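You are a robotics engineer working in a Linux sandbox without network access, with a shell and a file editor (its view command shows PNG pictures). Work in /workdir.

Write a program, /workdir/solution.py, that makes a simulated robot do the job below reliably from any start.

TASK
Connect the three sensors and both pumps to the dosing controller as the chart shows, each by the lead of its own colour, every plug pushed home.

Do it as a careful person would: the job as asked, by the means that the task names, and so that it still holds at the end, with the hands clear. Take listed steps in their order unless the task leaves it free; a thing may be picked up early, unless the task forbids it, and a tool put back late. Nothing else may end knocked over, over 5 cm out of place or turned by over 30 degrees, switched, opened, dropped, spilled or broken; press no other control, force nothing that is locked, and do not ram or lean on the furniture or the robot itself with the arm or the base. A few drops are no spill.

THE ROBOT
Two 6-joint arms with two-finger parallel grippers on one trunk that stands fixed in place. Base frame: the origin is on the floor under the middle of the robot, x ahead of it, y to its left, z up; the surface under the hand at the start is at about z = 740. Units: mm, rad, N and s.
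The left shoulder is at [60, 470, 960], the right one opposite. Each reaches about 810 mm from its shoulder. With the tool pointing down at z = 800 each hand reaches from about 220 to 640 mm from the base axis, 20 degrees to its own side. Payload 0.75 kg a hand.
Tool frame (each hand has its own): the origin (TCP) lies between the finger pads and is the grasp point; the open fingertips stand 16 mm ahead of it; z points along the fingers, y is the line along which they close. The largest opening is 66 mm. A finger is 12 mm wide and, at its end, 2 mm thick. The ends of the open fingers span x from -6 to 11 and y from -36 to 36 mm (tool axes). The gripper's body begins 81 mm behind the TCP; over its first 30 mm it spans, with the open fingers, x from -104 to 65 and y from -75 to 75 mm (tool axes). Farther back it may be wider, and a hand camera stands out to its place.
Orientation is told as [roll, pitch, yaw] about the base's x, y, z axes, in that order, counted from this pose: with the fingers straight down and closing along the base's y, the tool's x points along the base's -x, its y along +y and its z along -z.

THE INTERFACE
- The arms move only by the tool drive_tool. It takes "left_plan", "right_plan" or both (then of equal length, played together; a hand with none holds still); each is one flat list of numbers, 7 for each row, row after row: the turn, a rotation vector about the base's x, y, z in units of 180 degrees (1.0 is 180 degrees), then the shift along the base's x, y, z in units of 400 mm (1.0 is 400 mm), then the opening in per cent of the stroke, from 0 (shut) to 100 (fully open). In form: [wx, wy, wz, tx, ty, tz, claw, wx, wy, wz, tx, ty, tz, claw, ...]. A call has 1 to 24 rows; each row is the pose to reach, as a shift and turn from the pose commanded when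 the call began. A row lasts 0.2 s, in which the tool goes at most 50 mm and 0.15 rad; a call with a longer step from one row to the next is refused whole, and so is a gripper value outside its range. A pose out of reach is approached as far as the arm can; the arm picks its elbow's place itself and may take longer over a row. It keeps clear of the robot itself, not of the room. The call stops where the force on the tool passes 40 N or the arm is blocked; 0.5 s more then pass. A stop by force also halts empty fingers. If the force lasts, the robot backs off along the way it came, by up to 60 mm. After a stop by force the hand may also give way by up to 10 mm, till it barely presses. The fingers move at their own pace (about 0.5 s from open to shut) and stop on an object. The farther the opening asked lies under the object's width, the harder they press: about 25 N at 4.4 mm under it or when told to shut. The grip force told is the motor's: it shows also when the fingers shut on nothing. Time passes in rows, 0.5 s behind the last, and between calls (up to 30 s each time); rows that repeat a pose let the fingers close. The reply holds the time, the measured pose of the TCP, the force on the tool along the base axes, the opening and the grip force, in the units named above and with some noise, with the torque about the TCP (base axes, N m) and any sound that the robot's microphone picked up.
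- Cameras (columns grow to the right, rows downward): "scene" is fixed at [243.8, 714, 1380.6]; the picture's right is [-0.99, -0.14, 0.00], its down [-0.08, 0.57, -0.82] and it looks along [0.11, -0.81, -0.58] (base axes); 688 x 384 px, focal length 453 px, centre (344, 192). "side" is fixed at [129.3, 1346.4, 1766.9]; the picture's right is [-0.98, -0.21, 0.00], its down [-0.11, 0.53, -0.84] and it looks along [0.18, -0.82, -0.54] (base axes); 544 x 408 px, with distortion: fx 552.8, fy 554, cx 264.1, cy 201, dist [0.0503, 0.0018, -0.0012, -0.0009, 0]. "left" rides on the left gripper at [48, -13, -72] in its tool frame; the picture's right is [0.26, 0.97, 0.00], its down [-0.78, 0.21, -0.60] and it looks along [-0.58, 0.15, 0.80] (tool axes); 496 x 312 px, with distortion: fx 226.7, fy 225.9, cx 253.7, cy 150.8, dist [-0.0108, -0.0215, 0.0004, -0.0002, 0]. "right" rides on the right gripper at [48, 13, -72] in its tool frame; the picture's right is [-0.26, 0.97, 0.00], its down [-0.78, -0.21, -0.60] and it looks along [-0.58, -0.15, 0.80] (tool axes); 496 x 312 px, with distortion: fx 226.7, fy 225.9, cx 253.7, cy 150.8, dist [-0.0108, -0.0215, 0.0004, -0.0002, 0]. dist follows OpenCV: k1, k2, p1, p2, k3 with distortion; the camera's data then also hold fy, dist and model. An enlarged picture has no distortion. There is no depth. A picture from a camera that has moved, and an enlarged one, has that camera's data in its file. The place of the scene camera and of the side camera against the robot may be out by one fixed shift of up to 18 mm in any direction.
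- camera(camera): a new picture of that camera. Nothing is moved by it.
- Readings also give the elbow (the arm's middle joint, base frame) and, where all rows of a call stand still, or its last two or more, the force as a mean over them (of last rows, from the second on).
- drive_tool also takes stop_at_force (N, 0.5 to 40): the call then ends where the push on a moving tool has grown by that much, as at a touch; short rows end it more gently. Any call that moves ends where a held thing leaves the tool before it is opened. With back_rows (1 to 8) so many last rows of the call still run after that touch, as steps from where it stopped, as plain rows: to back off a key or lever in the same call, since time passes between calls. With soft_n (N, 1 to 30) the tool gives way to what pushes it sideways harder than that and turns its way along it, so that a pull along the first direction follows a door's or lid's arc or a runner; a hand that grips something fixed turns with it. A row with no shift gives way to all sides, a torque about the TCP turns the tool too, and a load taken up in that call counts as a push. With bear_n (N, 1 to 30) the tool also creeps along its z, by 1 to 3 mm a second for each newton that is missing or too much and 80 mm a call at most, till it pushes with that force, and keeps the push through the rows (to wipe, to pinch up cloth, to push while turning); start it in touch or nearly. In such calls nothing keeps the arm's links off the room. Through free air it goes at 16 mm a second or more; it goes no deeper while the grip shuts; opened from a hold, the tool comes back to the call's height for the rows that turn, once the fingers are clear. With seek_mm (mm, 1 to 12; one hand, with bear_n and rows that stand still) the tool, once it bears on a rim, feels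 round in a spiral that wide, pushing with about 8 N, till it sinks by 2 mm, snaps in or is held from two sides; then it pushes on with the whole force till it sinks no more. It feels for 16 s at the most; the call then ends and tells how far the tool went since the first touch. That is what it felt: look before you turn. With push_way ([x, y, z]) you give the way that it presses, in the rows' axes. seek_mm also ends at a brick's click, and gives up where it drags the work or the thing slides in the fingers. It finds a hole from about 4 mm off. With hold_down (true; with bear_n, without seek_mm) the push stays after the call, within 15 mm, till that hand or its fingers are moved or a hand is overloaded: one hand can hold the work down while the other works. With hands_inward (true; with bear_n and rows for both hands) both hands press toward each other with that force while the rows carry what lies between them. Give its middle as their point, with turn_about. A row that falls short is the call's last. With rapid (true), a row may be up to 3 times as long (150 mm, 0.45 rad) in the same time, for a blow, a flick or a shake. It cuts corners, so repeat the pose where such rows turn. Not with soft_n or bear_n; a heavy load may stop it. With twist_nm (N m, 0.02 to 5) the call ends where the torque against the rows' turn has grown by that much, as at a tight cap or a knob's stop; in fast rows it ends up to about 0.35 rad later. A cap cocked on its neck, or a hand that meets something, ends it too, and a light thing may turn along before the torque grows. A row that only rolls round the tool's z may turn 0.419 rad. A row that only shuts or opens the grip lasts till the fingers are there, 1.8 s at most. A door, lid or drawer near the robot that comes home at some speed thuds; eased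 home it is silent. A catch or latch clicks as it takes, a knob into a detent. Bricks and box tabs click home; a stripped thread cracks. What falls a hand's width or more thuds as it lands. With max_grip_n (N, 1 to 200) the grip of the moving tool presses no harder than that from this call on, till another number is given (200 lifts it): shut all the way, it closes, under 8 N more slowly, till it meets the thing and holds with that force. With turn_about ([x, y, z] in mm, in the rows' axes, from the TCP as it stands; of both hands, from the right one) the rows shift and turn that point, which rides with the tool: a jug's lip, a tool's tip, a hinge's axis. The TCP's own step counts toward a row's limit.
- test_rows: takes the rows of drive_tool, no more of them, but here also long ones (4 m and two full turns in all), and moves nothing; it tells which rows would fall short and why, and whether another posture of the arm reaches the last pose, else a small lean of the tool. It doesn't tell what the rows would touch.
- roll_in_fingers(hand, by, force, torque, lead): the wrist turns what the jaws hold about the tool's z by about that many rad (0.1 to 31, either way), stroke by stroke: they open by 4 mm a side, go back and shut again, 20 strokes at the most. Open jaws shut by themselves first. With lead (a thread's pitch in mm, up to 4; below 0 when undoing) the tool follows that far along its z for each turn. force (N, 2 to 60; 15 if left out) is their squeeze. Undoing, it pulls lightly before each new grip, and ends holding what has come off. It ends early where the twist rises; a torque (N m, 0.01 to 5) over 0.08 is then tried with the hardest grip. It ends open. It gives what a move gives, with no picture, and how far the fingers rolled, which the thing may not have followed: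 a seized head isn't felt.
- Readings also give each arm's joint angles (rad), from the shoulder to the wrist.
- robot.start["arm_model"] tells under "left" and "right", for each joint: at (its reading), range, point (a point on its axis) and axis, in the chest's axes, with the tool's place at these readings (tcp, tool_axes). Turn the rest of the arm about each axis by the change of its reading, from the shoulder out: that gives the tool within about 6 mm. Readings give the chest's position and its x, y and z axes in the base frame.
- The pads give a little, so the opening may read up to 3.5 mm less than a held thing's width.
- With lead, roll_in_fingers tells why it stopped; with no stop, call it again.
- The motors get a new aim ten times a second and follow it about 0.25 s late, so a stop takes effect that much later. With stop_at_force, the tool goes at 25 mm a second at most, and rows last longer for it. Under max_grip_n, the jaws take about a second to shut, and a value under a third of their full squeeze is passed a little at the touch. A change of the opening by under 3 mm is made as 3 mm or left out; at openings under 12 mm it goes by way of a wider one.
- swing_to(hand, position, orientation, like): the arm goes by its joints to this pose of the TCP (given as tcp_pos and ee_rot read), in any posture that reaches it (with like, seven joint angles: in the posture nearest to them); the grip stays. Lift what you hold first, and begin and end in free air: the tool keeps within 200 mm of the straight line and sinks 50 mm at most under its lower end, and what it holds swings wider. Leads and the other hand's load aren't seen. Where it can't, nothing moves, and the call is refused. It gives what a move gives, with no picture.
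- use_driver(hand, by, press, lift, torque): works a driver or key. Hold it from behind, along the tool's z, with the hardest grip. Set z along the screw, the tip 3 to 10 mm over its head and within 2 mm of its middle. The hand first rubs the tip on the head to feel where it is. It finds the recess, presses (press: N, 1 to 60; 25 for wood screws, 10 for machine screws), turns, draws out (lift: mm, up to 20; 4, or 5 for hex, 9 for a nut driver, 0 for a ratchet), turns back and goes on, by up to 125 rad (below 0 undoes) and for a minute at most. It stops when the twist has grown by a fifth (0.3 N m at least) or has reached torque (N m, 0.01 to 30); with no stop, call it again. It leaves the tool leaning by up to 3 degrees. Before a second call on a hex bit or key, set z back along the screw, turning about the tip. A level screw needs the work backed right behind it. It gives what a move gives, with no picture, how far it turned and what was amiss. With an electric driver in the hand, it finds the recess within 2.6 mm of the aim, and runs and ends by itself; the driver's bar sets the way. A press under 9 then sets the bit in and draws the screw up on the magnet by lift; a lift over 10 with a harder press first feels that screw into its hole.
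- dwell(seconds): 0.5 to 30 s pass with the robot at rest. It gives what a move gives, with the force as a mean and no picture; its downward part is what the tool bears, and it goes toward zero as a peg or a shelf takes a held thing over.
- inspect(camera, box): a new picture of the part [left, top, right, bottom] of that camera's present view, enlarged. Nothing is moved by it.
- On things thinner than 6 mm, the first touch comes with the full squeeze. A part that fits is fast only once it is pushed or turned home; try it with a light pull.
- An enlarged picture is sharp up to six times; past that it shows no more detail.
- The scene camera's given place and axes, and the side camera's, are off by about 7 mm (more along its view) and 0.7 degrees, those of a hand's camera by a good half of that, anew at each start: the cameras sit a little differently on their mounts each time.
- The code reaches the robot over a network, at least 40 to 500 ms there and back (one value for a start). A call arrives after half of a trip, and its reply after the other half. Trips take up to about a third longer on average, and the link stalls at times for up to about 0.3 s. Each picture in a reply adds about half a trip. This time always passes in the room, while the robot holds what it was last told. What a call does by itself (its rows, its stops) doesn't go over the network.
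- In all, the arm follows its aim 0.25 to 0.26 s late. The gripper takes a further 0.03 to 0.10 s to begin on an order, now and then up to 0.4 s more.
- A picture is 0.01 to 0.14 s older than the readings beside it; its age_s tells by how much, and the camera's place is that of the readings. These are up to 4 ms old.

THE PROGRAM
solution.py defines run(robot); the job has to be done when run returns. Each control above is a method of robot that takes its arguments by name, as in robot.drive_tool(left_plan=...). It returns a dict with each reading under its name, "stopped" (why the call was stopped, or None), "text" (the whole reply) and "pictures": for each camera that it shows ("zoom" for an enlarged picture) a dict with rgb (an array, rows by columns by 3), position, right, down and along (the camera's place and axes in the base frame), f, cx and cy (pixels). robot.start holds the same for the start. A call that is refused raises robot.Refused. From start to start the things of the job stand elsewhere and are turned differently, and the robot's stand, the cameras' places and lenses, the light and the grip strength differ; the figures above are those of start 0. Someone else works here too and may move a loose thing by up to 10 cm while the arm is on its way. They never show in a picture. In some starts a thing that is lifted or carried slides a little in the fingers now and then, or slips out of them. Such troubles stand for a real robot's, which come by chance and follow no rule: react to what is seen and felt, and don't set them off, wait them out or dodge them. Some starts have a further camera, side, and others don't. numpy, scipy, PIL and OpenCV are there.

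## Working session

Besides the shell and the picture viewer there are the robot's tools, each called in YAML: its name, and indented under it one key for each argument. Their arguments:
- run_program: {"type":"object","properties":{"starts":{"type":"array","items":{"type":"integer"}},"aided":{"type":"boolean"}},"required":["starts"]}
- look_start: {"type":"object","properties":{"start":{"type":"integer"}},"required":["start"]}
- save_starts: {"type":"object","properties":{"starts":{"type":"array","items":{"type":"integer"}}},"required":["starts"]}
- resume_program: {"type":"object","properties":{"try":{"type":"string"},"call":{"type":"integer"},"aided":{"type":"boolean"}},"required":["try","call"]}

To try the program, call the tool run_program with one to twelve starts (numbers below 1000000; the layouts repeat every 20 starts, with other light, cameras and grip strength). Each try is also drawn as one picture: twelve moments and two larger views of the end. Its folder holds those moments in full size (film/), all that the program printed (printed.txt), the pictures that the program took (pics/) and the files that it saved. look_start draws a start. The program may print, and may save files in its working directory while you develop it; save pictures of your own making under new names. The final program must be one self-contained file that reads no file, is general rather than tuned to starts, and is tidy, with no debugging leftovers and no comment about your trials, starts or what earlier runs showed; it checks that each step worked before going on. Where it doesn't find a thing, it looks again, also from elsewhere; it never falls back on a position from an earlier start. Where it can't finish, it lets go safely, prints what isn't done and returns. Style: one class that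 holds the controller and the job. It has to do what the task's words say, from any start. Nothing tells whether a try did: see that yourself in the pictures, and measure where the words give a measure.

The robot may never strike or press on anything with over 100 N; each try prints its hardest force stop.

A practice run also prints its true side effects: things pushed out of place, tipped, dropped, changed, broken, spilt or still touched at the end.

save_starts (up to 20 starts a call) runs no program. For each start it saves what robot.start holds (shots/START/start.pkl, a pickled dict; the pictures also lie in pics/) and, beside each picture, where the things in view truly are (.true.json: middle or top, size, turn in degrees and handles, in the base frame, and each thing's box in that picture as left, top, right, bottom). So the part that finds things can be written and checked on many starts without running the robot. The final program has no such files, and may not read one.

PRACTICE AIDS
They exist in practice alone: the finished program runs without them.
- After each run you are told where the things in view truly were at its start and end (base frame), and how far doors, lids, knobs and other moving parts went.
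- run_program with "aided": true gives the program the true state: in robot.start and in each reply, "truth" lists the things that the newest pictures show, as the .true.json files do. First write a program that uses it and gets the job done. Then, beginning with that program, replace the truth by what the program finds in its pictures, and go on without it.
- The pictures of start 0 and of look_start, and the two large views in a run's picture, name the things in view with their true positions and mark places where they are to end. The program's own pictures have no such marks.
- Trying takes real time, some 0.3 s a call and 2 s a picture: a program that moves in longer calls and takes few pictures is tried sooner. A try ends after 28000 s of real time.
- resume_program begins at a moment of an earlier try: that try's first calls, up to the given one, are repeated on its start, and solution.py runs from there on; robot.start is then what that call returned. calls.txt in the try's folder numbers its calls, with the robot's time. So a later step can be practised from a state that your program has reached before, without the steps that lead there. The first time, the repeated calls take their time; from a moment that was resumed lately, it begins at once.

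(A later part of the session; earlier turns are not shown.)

```bash
cd /workdir && cat src/b_core.py
```

```text
class Wiring:
    """The controller of both arms, and the job."""

    # Unknowns of one arm: joint offsets, joint sag, the camera's shift and turn on its mount.
    ARM_SPREAD = np.r_[np.array([1.2, 1, 1, 2, 2, 2, 0.01, 0.5, 0.5, 0.7, 0.7, 0.01]) * DEG,
                       [5.0] * 3, [0.4 * DEG] * 3]
    ROW_SPREAD = np.array([100, 100, 1.5, 8 * DEG])
    VIEW_SPREAD = np.r_[[0.8] * 3, [0.2 * DEG] * 3]
    # The joints: half the band in which friction holds them, and their stiffness (N mm / rad).
    FRICTION = np.array([5, 14, 9, 7, 6, 9]) * 1e-3
    STIFFNESS = np.array([270, 450, 410, 80, 140, 36]) * 1e3

    def __init__(self, robot):
        self.robot = robot
        self.reply = robot.start
        self.arms = {name: self.new_arm(name, index) for index, name in enumerate(SIDE)}
        self.unknowns = np.zeros(40)
        self.covariance = np.diag(np.r_[self.ARM_SPREAD, self.ARM_SPREAD, self.ROW_SPREAD] ** 2)
        self.row_found = False
        self.plugged = {}
        self.loose = []
        self.table_views = []
        self.vain_searches = 0
        self.setbacks, self.snags, self.failed_grips = Counter(), Counter(), Counter()

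    def new_arm(self, name, index):
        start = self.robot.start
        model, chest = start["arm_model"][name], np.array(start["chest position"])
        axes = np.array(model["axis"], float)[JOINTS]
        lowest, highest = np.array(model["range"])[JOINTS].T
        home = pose(chest + model["tcp"])
        left, _, right = np.linalg.svd(np.array(model["tool_axes"]).T)
        home[:3, :3] = left @ right
        arm = Record(name=name, side=SIDE[name], slots=slice(18 * index, 18 * index + 18), home=home,
                     at=np.array(model["at"])[JOINTS], middle=(highest + lowest) / 2, travel=(highest - lowest) / 2,
                     points=np.array(model["point"])[JOINTS] + chest,
                     axes=axes / np.linalg.norm(axes, axis=1, keepdims=True),
                     white=white_of(start["pictures"][name]["rgb"]),
                     opening=STROKE, working=True, held=None)
        arm.mount = inverse(self.read_pose(arm)) @ self.camera_pose(start["pictures"][name])
        arm.joints = backward(arm, self.read_pose(arm))
        arm.command = arm.joints.copy()
        arm.lag = np.c_[np.zeros(6), self.FRICTION]
        arm.lag_covariance = np.array([np.diag([0.02, 0.5 * f]) ** 2 for f in self.FRICTION])
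        return arm

    # ------------------------------------------------------------ where things truly are

    def read_pose(self, arm):
        return pose(self.reply[arm.name + "_tcp_pos"], *self.reply[arm.name + "_ee_rot"]) @ FINGERS_DOWN

    @staticmethod
    def camera_pose(picture):
        camera = pose(picture["position"])
        left, _, right = np.linalg.svd(np.c_[picture["right"], picture["down"], picture["along"]])
        camera[:3, :3] = left @ right
        return camera

    def load(self, arm, joints):
        """The lever of the hand's weight about each joint, in half metres."""
        weight = pose((0, 0, -130))
        return -jacobian(lambda q: forward(arm, q) @ weight, joints)[2] / 500

    def joint_errors(self, arm, load, unknowns):
        own = unknowns[arm.slots]
        return own[:6] + own[6:12] * load

    def true_tool(self, arm, joints=None):
        joints = arm.joints if joints is None else joints
        return forward(arm, joints + self.joint_errors(arm, self.load(arm, joints), self.unknowns))

    def joints_for(self, arm, tool):
        """What the joints read when the tool is truly at this pose."""
        joints = backward(arm, tool)
        if joints is None:
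            raise RuntimeError("a pose is out of reach")
        return joints - self.joint_errors(arm, self.load(arm, joints), self.unknowns)

    def true_mount(self, arm, unknowns):
        return nudged(arm.mount, unknowns[arm.slots][12:])

    def row(self, unknowns=None):
        x, y, z, yaw = (self.unknowns if unknowns is None else unknowns)[36:40]
        return pose((x, y, TABLE + SOCKET_HEIGHT + z), yaw=yaw)

    def socket(self, key):
        return self.row() @ pose(Y * SOCKETS[key])

    def look(self, arm, box=None):
        """A picture from a hand's camera, of the whole view or of a box in it."""
        height, width = self.robot.start["pictures"][arm.name]["rgb"].shape[:2]
        box = [0, 0, width, height] if box is None else box
        picture = self.robot.inspect(camera=arm.name, box=[float(edge) for edge in box])["pictures"]["zoom"]
        joints = backward(arm, self.camera_pose(picture) @ inverse(arm.mount))
        view = Record(arm=arm, image=(picture["rgb"] / arm.white).astype(np.float32), f=picture["f"],
                      centre=np.array([picture["cx"], picture["cy"]]),
                      joints=arm.joints if joints is None else joints)
        self.place_view(view, self.true_tool(arm, view.joints))
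        return view

    def place_view(self, view, tool):
        view.tool = tool
        view.camera = tool @ self.true_mount(view.arm, self.unknowns)

    def look_at(self, arm, point, zoom):
        """An enlarged picture round a point that is given in the tool frame."""
        start = self.robot.start["pictures"][arm.name]
        size = np.array(start["rgb"].shape[1::-1], float)
        lens = Record(camera=self.true_mount(arm, self.unknowns), f=start["f"],
                      centre=np.array([start["cx"], start["cy"]]))
        corner = np.clip(project(lens, point) - size / zoom / 2, 0, size - size / zoom)
        return self.look(arm, np.r_[corner, corner + size / zoom])

    def calibrate_mount(self, arm, views):
        """Finds where the camera sits on the hand from where it sees the open fingertips."""
        corners = fingertip_rays(views)
        if corners is None:
            return False
        width = self.reply[arm.name + "_grip_width"]
        slopes, errors = [], []
        for side, ray in zip((-1, 1), corners):
            across = np.linalg.svd(ray[None])[2][1:]
            slopes.append(across)
            errors.append(across @ ([TIP_CORNER[0], side * width / 2, TIP_CORNER[1]] - arm.mount[:3, 3]))
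        slopes, errors = np.vstack(slopes), np.concatenate(errors)
        shift = np.linalg.lstsq(slopes, errors, rcond=None)[0]
        if np.abs(slopes @ shift - errors).max() > 1.0 or np.linalg.norm(shift) > 20:
            return False
        slots = np.arange(12, 15) + arm.slots.start
        self.unknowns[slots] = shift
        self.covariance[slots, slots] = 0.7 ** 2
        return True

    def match_rings(self, view):
        """Whole rings in the view, as (socket, pixel); the first time, this also places the row."""
        rings = [ring for ring in whole_rings(view) if abs(ring[2][2] - TABLE - SOCKET_HEIGHT) < 40]

        def matches(row, gate):
            pairs = {}
            for (colour, pixel, place), key in itertools.product(rings, SOCKETS):
                gap = np.linalg.norm(carried(row, Y * SOCKETS[key]) - place)
                if key[0] == colour and gap < pairs.get(key, (gate,))[0]:
                    pairs[key] = (gap, pixel)
            return pairs

        if self.row_found:
            return {key: pixel for key, (_, pixel) in matches(self.row(), 45).items()}
        best = (0, None, {})
        for (colour, _, place), key, yaw in itertools.product(rings, SOCKETS, np.arange(-30, 31, 3) * DEG):
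            if key[0] == colour:
                row = pose(place, yaw=yaw) @ pose(-Y * SOCKETS[key])
                pairs = matches(row, 22)
                score = sum(1 - gap / 44 for gap, _ in pairs.values())
                if score > best[0]:
                    best = (score, row, pairs)
        _, row, pairs = best
        if len(pairs) < 4:
            return {}
        self.unknowns[[36, 37, 39]] = row[0, 3], row[1, 3], heading(row)
        self.row_found = True
        return {key: pixel for key, (_, pixel) in pairs.items()}

    def sight_rings(self, view, rough=False, learn=True):
        """Fits the view to the socket rings in it, and tells how many points of each it saw.

        With learn, the arm's calibration and the place of the row are updated as well.
        """
        centres = self.match_rings(view) if rough else {}
        if not self.row_found or (rough and not centres):
            return {}
        arm, load = view.arm, self.load(view.arm, view.joints)

        def camera_in_row(state):
            tool = forward(arm, view.joints + self.joint_errors(arm, load, state))
            return nudged(inverse(self.row(state)) @ tool @ self.true_mount(arm, state), state[40:])

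        prior = np.r_[self.unknowns, np.zeros(6)]
        information = np.diag(np.r_[np.zeros(40), self.VIEW_SPREAD ** -2])
        information[:40, :40] = np.linalg.inv(self.covariance)
        state, seen, total = prior.copy(), {}, information
        chain = jacobian(camera_in_row, state)
        local = Record(**vars(view))
        for reach in [0, 0] * rough + [4.0, 2.0, 1.2]:
            local.camera = camera_in_row(state)
            if reach:
                sockets = {key: pose(Y * y) for key, y in SOCKETS.items()
                           if in_picture(local, project(local, Y * y), -60) and scale_at(local, Y * y) > 0.7}
                arcs = {key: ring_arcs(local, key[0], socket, reach) for key, socket in sockets.items()}
            else:
                arcs = {key: (np.tile(Y * SOCKETS[key], (2, 1)), np.eye(2), np.tile(pixel, (2, 1)))
                        for key, pixel in centres.items()}
            seen = {key: len(arc[0]) for key, arc in arcs.items() if len(arc[0])}
            if not seen:
                return {}
            points, normals, pixels = (np.vstack(part) for part in zip(*arcs.values()))
            errors = ((pixels - project(local, points)) * normals).sum(1)
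            slopes = -edge_slopes(local, points, normals, local.camera[:3, 3]) @ chain
            scale = scale_at(local, points.mean(0))
            tolerance = max(0.6, reach * scale / 4) if reach else 30.0
            step, total = robust_step(slopes, errors, information, state - prior, tolerance, 0.6 + 0.15 * scale)
            state += step
        if np.median(np.abs(errors - slopes @ step)) > 0.4 + 0.15 * scale:
            return {}
        if learn:
            self.unknowns, self.covariance = state[:40], np.linalg.inv(total)[:40, :40]
        self.place_view(view, self.row() @ camera_in_row(state) @ inverse(self.true_mount(arm, self.unknowns)))
        return seen

    # ------------------------------------------------------------ moving

    def drive(self, arm, path, **options):
        """Sends commanded poses as rows of one call, and keeps track of where the command ends."""
        start = forward(arm, arm.command)
        rows = []
        for tool in path:
            change = change_between(start, tool)
            rows += [*change[3:] / np.pi, *change[:3] / 400, 100 * arm.opening / STROKE]
        self.reply = self.robot.drive_tool(**{arm.name + "_plan": [float(x) for x in rows]}, **options)
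        joints = backward(arm, self.read_pose(arm))
        arm.joints = np.array(self.reply[arm.name + "_joint angles"])[JOINTS] if joints is None else joints
        command = backward(arm, path[-1])
        if self.reply["stopped"] or command is None:
            command = arm.joints + arm.lag[:, 0]
            arm.lag_covariance[:, 0, 0] += 0.02 ** 2
        arm.command = command
        return not self.reply["stopped"]

    @staticmethod
    def path_between(arm, first, last, stride):
        """Poses on a straight line between two postures; the tool turns as the joints would turn it."""
        start, end = forward(arm, first), forward(arm, last)
        count = max(1, int(np.ceil(np.linalg.norm(end[:3, 3] - start[:3, 3]) / stride)))
        while True:
            shares = np.arange(1, count + 1)[:, None] / count
            path = [forward(arm, joints) for joints in first + (last - first) * shares]
            for tool, position in zip(path, start[:3, 3] + (end[:3, 3] - start[:3, 3]) * shares):
                wrist = position - tool[:3, 2] * WRIST - arm.points[1]
                tool[:3, 3] = position - wrist * max(0, 1 - FULL_STRETCH / np.linalg.norm(wrist))
            steps = np.array([change_between(a, b) for a, b in zip([start] + path, path)])
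            if np.linalg.norm(steps[:, 3:], axis=1).max() < 0.13 and np.linalg.norm(steps[:, :3], axis=1).max() < 48:
                return path
            count += 1 + count // 8

    def learn_lag(self, arm, before, asked):
        """Updates, for each joint, the middle and the width of the band in which friction holds it."""
        moved, lag = arm.joints - before, arm.command - arm.joints
        distance = np.linalg.norm(moved)
        for joint in range(6):
            arm.lag_covariance[joint] += np.diag([(0.001 + 0.015 * distance) ** 2, (0.0003 + 0.002 * distance) ** 2])
            slope = np.array([1.0, np.sign(asked[joint])])
            surprise = lag[joint] - slope @ arm.lag[joint]
            if slope[1] and (moved[joint] * slope[1] > 0.003 or surprise * slope[1] > 0):
                spread = arm.lag_covariance[joint] @ slope
                gain = spread / (slope @ spread + 0.001 ** 2)
                arm.lag[joint] += gain * surprise
                arm.lag_covariance[joint] -= np.outer(gain, spread)
        arm.lag[:, 1] = np.clip(arm.lag[:, 1], 0.2 * self.FRICTION, 3 * self.FRICTION)

    def command_for(self, arm, joints, start):
        """The command that brings the joints to these angles against their friction."""
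        asked = joints - start
        asked[np.abs(asked) < 0.0007] = 0
        middle, width = arm.lag.T
        resting = np.clip(arm.command, joints + middle - 0.6 * width, joints + middle + 0.6 * width)
        return np.where(asked == 0, resting, joints + middle + np.sign(asked) * width), asked

    def move(self, arm, tool, stride=35.0, via=()):
        """Takes the tool to a true pose in one go, through free air."""
        before = arm.joints
        postures = [before] + [self.joints_for(arm, waypoint) for waypoint in via]
        command, asked = self.command_for(arm, self.joints_for(arm, tool), postures[-1])
        commands = [arm.command] + [joints + arm.lag[:, 0] for joints in postures[1:]] + [command]
        path = [row for first, last in zip(commands, commands[1:])
                for row in self.path_between(arm, first, last, stride)]
        path.append(path[-1])
        for first in range(0, len(path), 21):
            if not self.drive(arm, path[first:first + 21]):
                raise RuntimeError("the arm was stopped: " + str(self.reply["stopped"]))
        if not via:
            self.learn_lag(arm, before, asked)

    def miss(self, arm, tool):
        return tool[:3, 3] - self.true_tool(arm)[:3, 3]

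    def servo(self, arm, tool, tolerance, stride=35.0, tries=4):
        """Moves to a true pose, and again until the tool is within the tolerance of it."""
        for _ in range(tries):
            self.move(arm, tool, stride)
            if np.linalg.norm(self.miss(arm, tool)) < tolerance:
                break

    def set_opening(self, arm, opening):
        arm.opening = opening
        self.drive(arm, [forward(arm, arm.command)] * 3)
        return self.reply[arm.name + "_grip_width"]
```

```bash
cd /workdir && sed -n 1,340p src/c_job.py
```

```text
    def travel(self, arm, tool, stride=35.0):
        """Goes to a pose, with the other arm out of the way."""
        for other in self.arms.values():
            if other is not arm:
                self.park(other)
        arm.working = True
        self.go_round(arm, tool, stride)

    def go_round(self, arm, tool, stride):
        """Goes to a pose, by way of higher poses if the straight way is too near to things."""
        start, points = self.true_tool(arm), self.outline(arm, arm.opening)
        enough = min(15, self.clearance(start, points) - 2, self.clearance(tool, points) - 2)
        routes = []
        for lift in (0, 30, 60, 100, 140):
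            via = [self.stepped_back(arm, end, min(start[2, 3], tool[2, 3]) + lift) for end in (start, tool)] if lift else []
            postures = [arm.joints] + [backward(arm, waypoint) for waypoint in via + [tool]]
            if any(joints is None for joints in postures):
                continue
            gap = min(self.clearance(row, points) for first, last in zip(postures, postures[1:])
                      for row in self.path_between(arm, first, last, 20))
            routes.append((gap, -lift, via))
            if gap >= enough:
                break
        if not routes or max(routes)[0] < enough - 8:
            raise RuntimeError("there is no clear way to a pose")
        self.move(arm, tool, stride, max(routes)[2])

    def stepped_back(self, arm, tool, height):
        """The pose raised to at least this height, drawn toward the open table and kept in reach."""
        lift = max(0, height - tool[2, 3])
        inward = np.clip(((STAND_FRONT + self.row()[0, 3]) / 2 - tool[0, 3]) / 300, -0.3, 0.3)
        tool = pose(lift * (Z + inward * X)) @ tool
        wrist = carried(tool, -Z * WRIST) - arm.points[1]
        return pose(-wrist * max(0, 1 - (FULL_STRETCH - 12) / np.linalg.norm(wrist))) @ tool

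    def park(self, arm):
        if arm.working:
            self.go_round(arm, hand((250, 380 * arm.side, 1000), yaw=-25 * arm.side), 35.0)
            arm.working = False

    # ------------------------------------------------------------ judging poses

    def outline(self, arm, opening):
        """The hand's points, with those of the plug that it holds."""
        if arm.held is None:
            return hand_points(opening)
        plug = carried(arm.held, np.outer((-24, 0, 14, 28), X))
        return np.vstack([hand_points(2 * HALF_WIDTH), np.c_[plug, (4, 8, 8, 3)]])

    def clearance(self, tool, points):
        """How far the hand keeps from the devices, the chart, the table, the stand and the plugged plugs."""
        if not self.row_found:
            return np.inf
        x, y, z = carried(inverse(self.row()) @ tool, points[:, :3]).T
        gaps = [np.max([-x, z - DEVICE_TOP, np.abs(y) - ROW_HALF_LENGTH], axis=0),
                np.maximum(CHART_BEHIND - x, z - CHART_TOP),
                z + SOCKET_HEIGHT + 12 * (points[:, 2] > -20),
                stand_gap(carried(tool, points[:, :3])) - 4]
        gaps += [np.linalg.norm([np.minimum(x + 45, 0), y - SOCKETS[key], z], axis=0) - 9 for key in self.plugged]
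        return np.min(gaps - points[:, 3])

    def strain(self, arm, tool, points):
        """How awkward a pose is for the arm and how tight for the hand; infinite if it is not to be had."""
        stretch = np.linalg.norm(carried(tool, -Z * WRIST) - arm.points[1])
        joints = backward(arm, tool) if stretch < FULL_STRETCH - 12 else None
        if joints is None or joints[4] < 0.2 or np.any(np.abs(joints - arm.middle) > arm.travel - 0.12):
            return np.inf
        gap = self.clearance(tool, points)
        if tool[0, 3] < STAND_FRONT + 150:
            as_read = forward(arm, joints - self.unknowns[arm.slots][:6])
            gap = min(gap, stand_gap(carried(as_read, points[:, :3])).min() - KEEP_OFF)
        if gap < 1:
            return np.inf
        return np.sum(np.maximum(0, [(stretch - 520) / 35, (0.5 - joints[4]) / 0.2, (10 - gap) / 6]) ** 2)

    def aimed(self, arm, point, distance, lean, tilt, yaw):
        """The pose from which the camera sees a point clear of the fingers."""
        tool = hand(lean=lean, tilt=tilt, yaw=yaw)
        sight = arm.mount[:3, 3] + distance * np.array([-0.33, 0.08 * arm.side, 0.94])
        return pose(point - carried(tool, sight)) @ tool

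    def seated(self, socket, colour, roll, depth):
        """The pose of a plug whose tip is this deep in a socket."""
        return socket @ pose(X * (depth - HALF_LENGTH - PIN[colour]), roll=roll * DEG)

    def best_roll(self, arm, key, held):
        """The easiest roll about the socket's axis for putting a held plug in: (cost, roll)."""
        socket, points, choices = self.socket(key), hand_points(30), []
        for roll in range(-40, 41, 10):
            home, before = (self.seated(socket, key[0], roll, depth) @ inverse(held) for depth in (PIN[key[0]], -30))
            cost = self.strain(arm, home, points) + self.strain(arm, raised(before, 20), points) / 4
            choices.append((cost + (roll / 25) ** 2, roll))
        return min(choices)

    def go_to_see(self, point, distance, stances):
        """Goes to the easiest stance (cost, arm, tilt, yaw) that has a point in view; gives its arm."""
        choices = []
        for cost, arm, tilt, yaw in stances:
            tool = self.aimed(arm, point, distance, 0, tilt, yaw)
            choices.append((cost + self.strain(arm, tool, hand_points(arm.opening)) + (not arm.working), arm, tool))
        cost, arm, tool = cheapest(choices)
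        if cost == np.inf:
            return None
        self.travel(arm, tool)
        return arm

    # ------------------------------------------------------------ finding the devices

    def calibrate(self, arm):
        """Finds the camera's place on the hand, the row of sockets, and the errors of the arm."""
        views = []
        for x, y, z in ((300, 200, 920), (280, 100, 940), (260, 300, 900), (320, 160, 980), (240, 180, 900)):
            self.travel(arm, hand((x, y * arm.side, z)))
            views.append(self.look_at(arm, (8, 0, 15), 2.0))
            if len(views) > 1 and self.calibrate_mount(arm, views):
                break
        for x, y, yaw in ((540, 60, -10), (480, -40, -30), (580, 200, 0), (460, 140, -20), (620, 20, -20)):
            if self.row_found:
                break
            self.travel(arm, self.aimed(arm, (x, y * arm.side, TABLE + SOCKET_HEIGHT), 320, 0, 30, yaw * arm.side))
            self.sight_rings(self.look_at(arm, (20, 0, 15), 1.2), rough=True)
        if not self.row_found:
            raise RuntimeError("the sockets were not found")
        sightings = 0
        for y, distance, lean, tilt, yaw in ((70, 230, 0, 32, -25), (240, 200, 15, 30, 15), (120, 190, -20, 22, -5),
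                                             (40, 200, 10, 35, -45), (250, 250, 0, 25, -15), (180, 260, 0, 35, 0)):
            tool = self.aimed(arm, carried(self.row(), Y * y * arm.side), distance, lean * arm.side, tilt,
                              yaw * arm.side + heading(self.row()) / DEG)
            if sightings < 4 and self.strain(arm, tool, hand_points(STROKE)) < np.inf:
                self.travel(arm, tool)
                sightings += bool(self.sight_rings(self.look_at(arm, (20, 0, 15), 1.2), rough=True))

    # ------------------------------------------------------------ finding the plugs

    def open_sockets(self, colour):
        return [key for key in SOCKETS if key[0] == colour and key not in self.plugged]

    @staticmethod
    def in_clear_view(view, points):
        """Whether points lie well within the picture, and clear of the fingers."""
        x, _, z = ((points - view.camera[:3, 3]) @ view.tool[:3, :3]).T
        return in_picture(view, project(view, points), 12) & (-x < 0.5 * z)

    def note_plugs(self, view):
        """Brings the list of loose plugs up to date with a view of the table."""
        cords, eye = cords_in(view), view.camera[:3, 3]
        for colour in HUE:
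            seated = [carried(self.socket(key), -X * 16) for key in self.plugged if key[0] == colour]

            def wanted(place):
                x, y, _ = carried(inverse(self.row()), place)
                sight = (place - eye) / np.linalg.norm(place - eye)
                return ((x < -4 or abs(y) > ROW_HALF_LENGTH) and np.linalg.norm(place - eye) < 480
                        and all(np.linalg.norm(np.cross(sight, plug - eye)) > 18 for plug in seated))

            count = len(self.open_sockets(colour))
            found = lying_plugs(view, colour, wanted) if count else []
            for plug in found:
                plug.fresh = bool(self.in_clear_view(view, plug.pose[:3, 3]))
                plug.crowding, plug.shift, plug.opening = room_beside(view, cords, plug.pose)
            kept = [plug for plug in self.loose if plug.colour == colour
                    and not self.in_clear_view(view, plug.pose[:3, 3])]
            for plug in found:
                twins = [old for old in kept if np.linalg.norm(old.pose[:3, 3] - plug.pose[:3, 3]) < 15]
                if plug.fresh or not any(old.fresh for old in twins):
                    kept = [old for old in kept if not any(old is twin for twin in twins)] + [plug]
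            kept.sort(key=lambda plug: -plug.quality - 0.15 * plug.fresh)
            self.loose = [plug for plug in self.loose if plug.colour != colour] + kept[:count]
        view.cords = cords
        self.table_views = [view] + self.table_views[:7]

    def overlook(self, place, yaw, distance, arms):
        """Looks down on a place on the table from the easiest pose that is turned about this way."""
        arm = self.go_to_see(place, distance, [((turn / 90) ** 2 + (tilt + 10) / 30, arm, tilt, yaw / DEG + turn)
                                               for arm in arms for turn in range(-180, 180, 20)
                                               for tilt in (-10, 5, 20)])
        if arm:
            self.note_plugs(self.look(arm))

    def search(self, colours, thorough):
        """Looks over the table until the plugs of these colours, or at least one of them, are known."""
        missing = sum(len(self.open_sockets(colour)) for colour in colours)
        side = 1 if sum(SOCKETS[colour, "device"] for colour in colours) > 0 else -1
        x, y, _ = self.row()[:3, 3]
        places = [(x - 170, y + along * side, -90 * side) for along in (50, 170, -60, 290)]
        if thorough:
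            places += [(x - back, y + along * side, 0) for back in (70, 200, 320) for along in (100, 330, -130)]
            places += [(x - 170, y + along * side, -90 * side) for along in (420, -200, -340)]
        for x, y, yaw in places:
            if sum(plug.colour in colours for plug in self.loose) >= (1 if thorough else missing):
                return
            self.overlook(np.array([max(x, STAND_FRONT + 50), y, TABLE]), (yaw + 55 * side * self.vain_searches) * DEG,
                          290 - 30 * self.vain_searches, self.arms.values())
        self.vain_searches += thorough and not self.loose

    # ------------------------------------------------------------ choosing what to do next

    def socket_for(self, plug):
        """A free socket for a plug; of two plugs, each gets the one that leaves the lead uncrossed."""
        keys = sorted(self.open_sockets(plug.colour), key=SOCKETS.get)
        others = [other for other in self.loose if other.colour == plug.colour and other is not plug]
        if len(keys) == 1 or not others:
            return max(keys, key=lambda key: key[1] == "device")
        left = plug.pose[:3, 1] + others[0].pose[:3, 1]
        return keys[int(left @ (plug.pose[:3, 3] - others[0].pose[:3, 3]) > 0)]

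    def plan_for(self, plug):
        """The best hand and grip for a plug; a grip that can't put it in may still serve to move it."""
        key, flat = self.socket_for(plug), pose(plug.pose[:3, 3], yaw=heading(plug.pose))
        points = hand_points(plug.opening)
        best = Record(cost=np.inf, plug=plug, key=key, arm=None)
        for arm, tilt in itertools.product(self.arms.values(), (22, 12, 32, 2, -12)):
            grips = [(self.strain(arm, flat @ grip_on_plug(lean, tilt, plug.shift), points) + (lean / 12) ** 2, lean)
                     for lean in (0, 8, -8, 16, -16, 24, -24, 32, -32)]
            cost, lean = min(grips)
            cost += min(((tilt - 22) / 12) ** 2, 3) + 0.5 * (not arm.working) + self.failed_grips[key, arm.name, tilt]
            if cost < best.cost:
                cost += min(10, self.best_roll(arm, key, inverse(grip_on_plug(0, tilt, plug.shift)))[0])
            if cost < best.cost:
                best = Record(cost=cost, plug=plug, key=key, arm=arm, lean=lean, tilt=tilt)
        return best

    def choose(self):
        """The next plug: one that lies clear, near the devices, and hasn't given trouble."""
        def cost(plan):
            plug = plan.plug
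            distance = -carried(inverse(self.row()), plug.pose[:3, 3])[0]
            return (0.25 * min(plan.cost, 50) + 4 * plug.crowding + 4 * (1 - plug.quality) + distance / 50
                    + 3 * self.setbacks[plug.colour] + 2 * bool(plan.arm and not plan.arm.working) - 0.5 * plug.fresh)

        for _ in range(12):
            if not self.loose:
                self.search([colour for colour in HUE if self.open_sockets(colour)], thorough=True)
            if not self.loose:
                break
            plan = min(map(self.plan_for, self.loose), key=cost)
            plug = plan.plug
            if plug.fresh:
                return plan
            self.forget(plug)
            self.overlook(plug.pose[:3, 3], heading(plug.pose), 220, [plan.arm] if plan.arm else self.arms.values())
        raise RuntimeError("no loose plug was seen clearly")

    def forget(self, plug):
        self.loose = [other for other in self.loose if other is not plug]

    # ------------------------------------------------------------ picking a plug up

    def close_look(self, arm, plug):
        """The plug as it is seen from just above it."""
        view = self.look_at(arm, carried(inverse(self.true_tool(arm)), plug.pose[:3, 3]), 1.8)
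        found = lying_plugs(view, plug.colour, lambda place: np.linalg.norm(place - plug.pose[:3, 3]) < 25)
        found = [seen for seen in found if seen.pose[:3, 0] @ plug.pose[:3, 0] > 0.9]
        if not found:
            plug.fresh = False
            raise RuntimeError("the plug is no longer where it was")
        seen = min(found, key=lambda seen: np.linalg.norm(seen.pose[:3, 3] - plug.pose[:3, 3]))
        plug.pose = seen.pose
        plug.crowding, plug.shift, plug.opening = room_beside(view, cords_in(view), seen.pose)

    def pick(self, plan):
        arm, plug = plan.arm, plan.plug

        def above(height):
            flat = pose(plug.pose[:3, 3], yaw=heading(plug.pose))
            flat[2, 3] = max(flat[2, 3] - 0.5, TABLE + 5.5)
            return flat @ pose(rotation(X * plan.lean * DEG) @ Z * height) @ grip_on_plug(plan.lean, plan.tilt, plug.shift)

        arm.opening = 32
        self.travel(arm, above(48))
        self.close_look(arm, plug)
        arm.opening = plug.opening
        self.snags[plug.colour] += 1
        self.lower(arm, above)
        width = self.set_opening(arm, 0)
        if not 11 < width < 14.8:
            raise RuntimeError(f"the fingers hold {width} mm, not a plug")
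        arm.held = inverse(grip_on_plug(0, plan.tilt, plug.shift))
        self.forget(plug)
        self.move(arm, self.stepped_back(arm, above(25), above(25)[2, 3] + 45), 12, via=[above(25)])
        self.measure_held(arm, plug.colour, self.look_at(arm, arm.held[:3, 3], 3.0))
        self.snags[plug.colour] = 0

    def lower(self, arm, above):
        """Brings the open fingers down round a thing; `above` gives the pose at each height over it."""
        self.move(arm, above(30))
        self.servo(arm, above(16), 2.5, tries=3)
        self.unsettle()
        self.move(arm, above(7), 6)
        self.servo(arm, above(0), 2.0, 6, tries=2)
        if np.linalg.norm(self.miss(arm, above(0))) > 7:
            raise RuntimeError("something is in the way of the fingers")

    def unsettle(self):
        """Marks all loose plugs as possibly moved."""
        for plug in self.loose:
            plug.fresh = False

    def measure_held(self, arm, colour, view):
        """Finds how the plug sits between the fingers, where it may have slid and turned."""
        if self.reply[arm.name + "_grip_width"] < 11:
            raise RuntimeError("the plug has slipped out")
        guess, spread = view.tool @ arm.held, (3, 1.2, 3, 0.03, 0.12, 0.03)
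        plug, quality = fit_plug(view, colour, guess, spread)
        to_beat = quality + 0.08
        for x, z, pitch in grid((0, -6, 6), (0, -4), (0, -0.25, 0.25, -0.5, 0.5))[1:]:
            if quality > 0.68:
                break
            other, agreement = fit_plug(view, colour, guess @ pose((x, 0, z), pitch=pitch), spread)
            if agreement > max(quality, to_beat):
                plug, quality = other, agreement
        if quality < 0.45:
            raise RuntimeError("the plug can't be made out between the fingers")
        arm.held = inverse(view.tool) @ plug

    def tug(self, plug):
        """Draws a plug that is hard to get at into the open by its cord."""
        self.snags[plug.colour] = 0
        self.overlook(carried(plug.pose, -X * 110), heading(plug.pose), 290, self.arms.values())
        view, points, choices = self.table_views[0], hand_points(18), []
        for index, place in list(enumerate(cord_behind(view, plug)))[3::2]:
            beside = carried(place, grid((-8, 0, 8), (-12, -9, -6, 6, 9, 12), (0,)))
            crowding = sampled(view.cords, project(view, beside)[None]).mean()
            for arm, turn, lean in itertools.product(self.arms.values(), (0, np.pi), (0, 8, -8)):
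                tool = raised(place, 1.5) @ pose(yaw=turn) @ grip_on_plug(lean, 0, 0)
                cost = self.strain(arm, tool, points) + index / 5 + 20 * crowding + abs(lean) / 8 + (not arm.working)
                choices.append((cost, arm, tool, 8 * index + 32))
        cost, arm, tool, length = cheapest(choices or [(np.inf, None, None, None)])
        if cost == np.inf:
            raise RuntimeError("the cord can't be gripped")
        goal = self.tug_goal(arm, plug, tool, length)
        arm.opening = 18
        self.travel(arm, raised(tool, 48))
        self.lower(arm, lambda height: raised(tool, height))
        if self.set_opening(arm, 0) < 1.5:
            raise RuntimeError("the fingers missed the cord")
        self.move(arm, raised(goal, 8), 15, via=[raised(tool, 15), raised(goal, 15)])
        self.release(arm)
```

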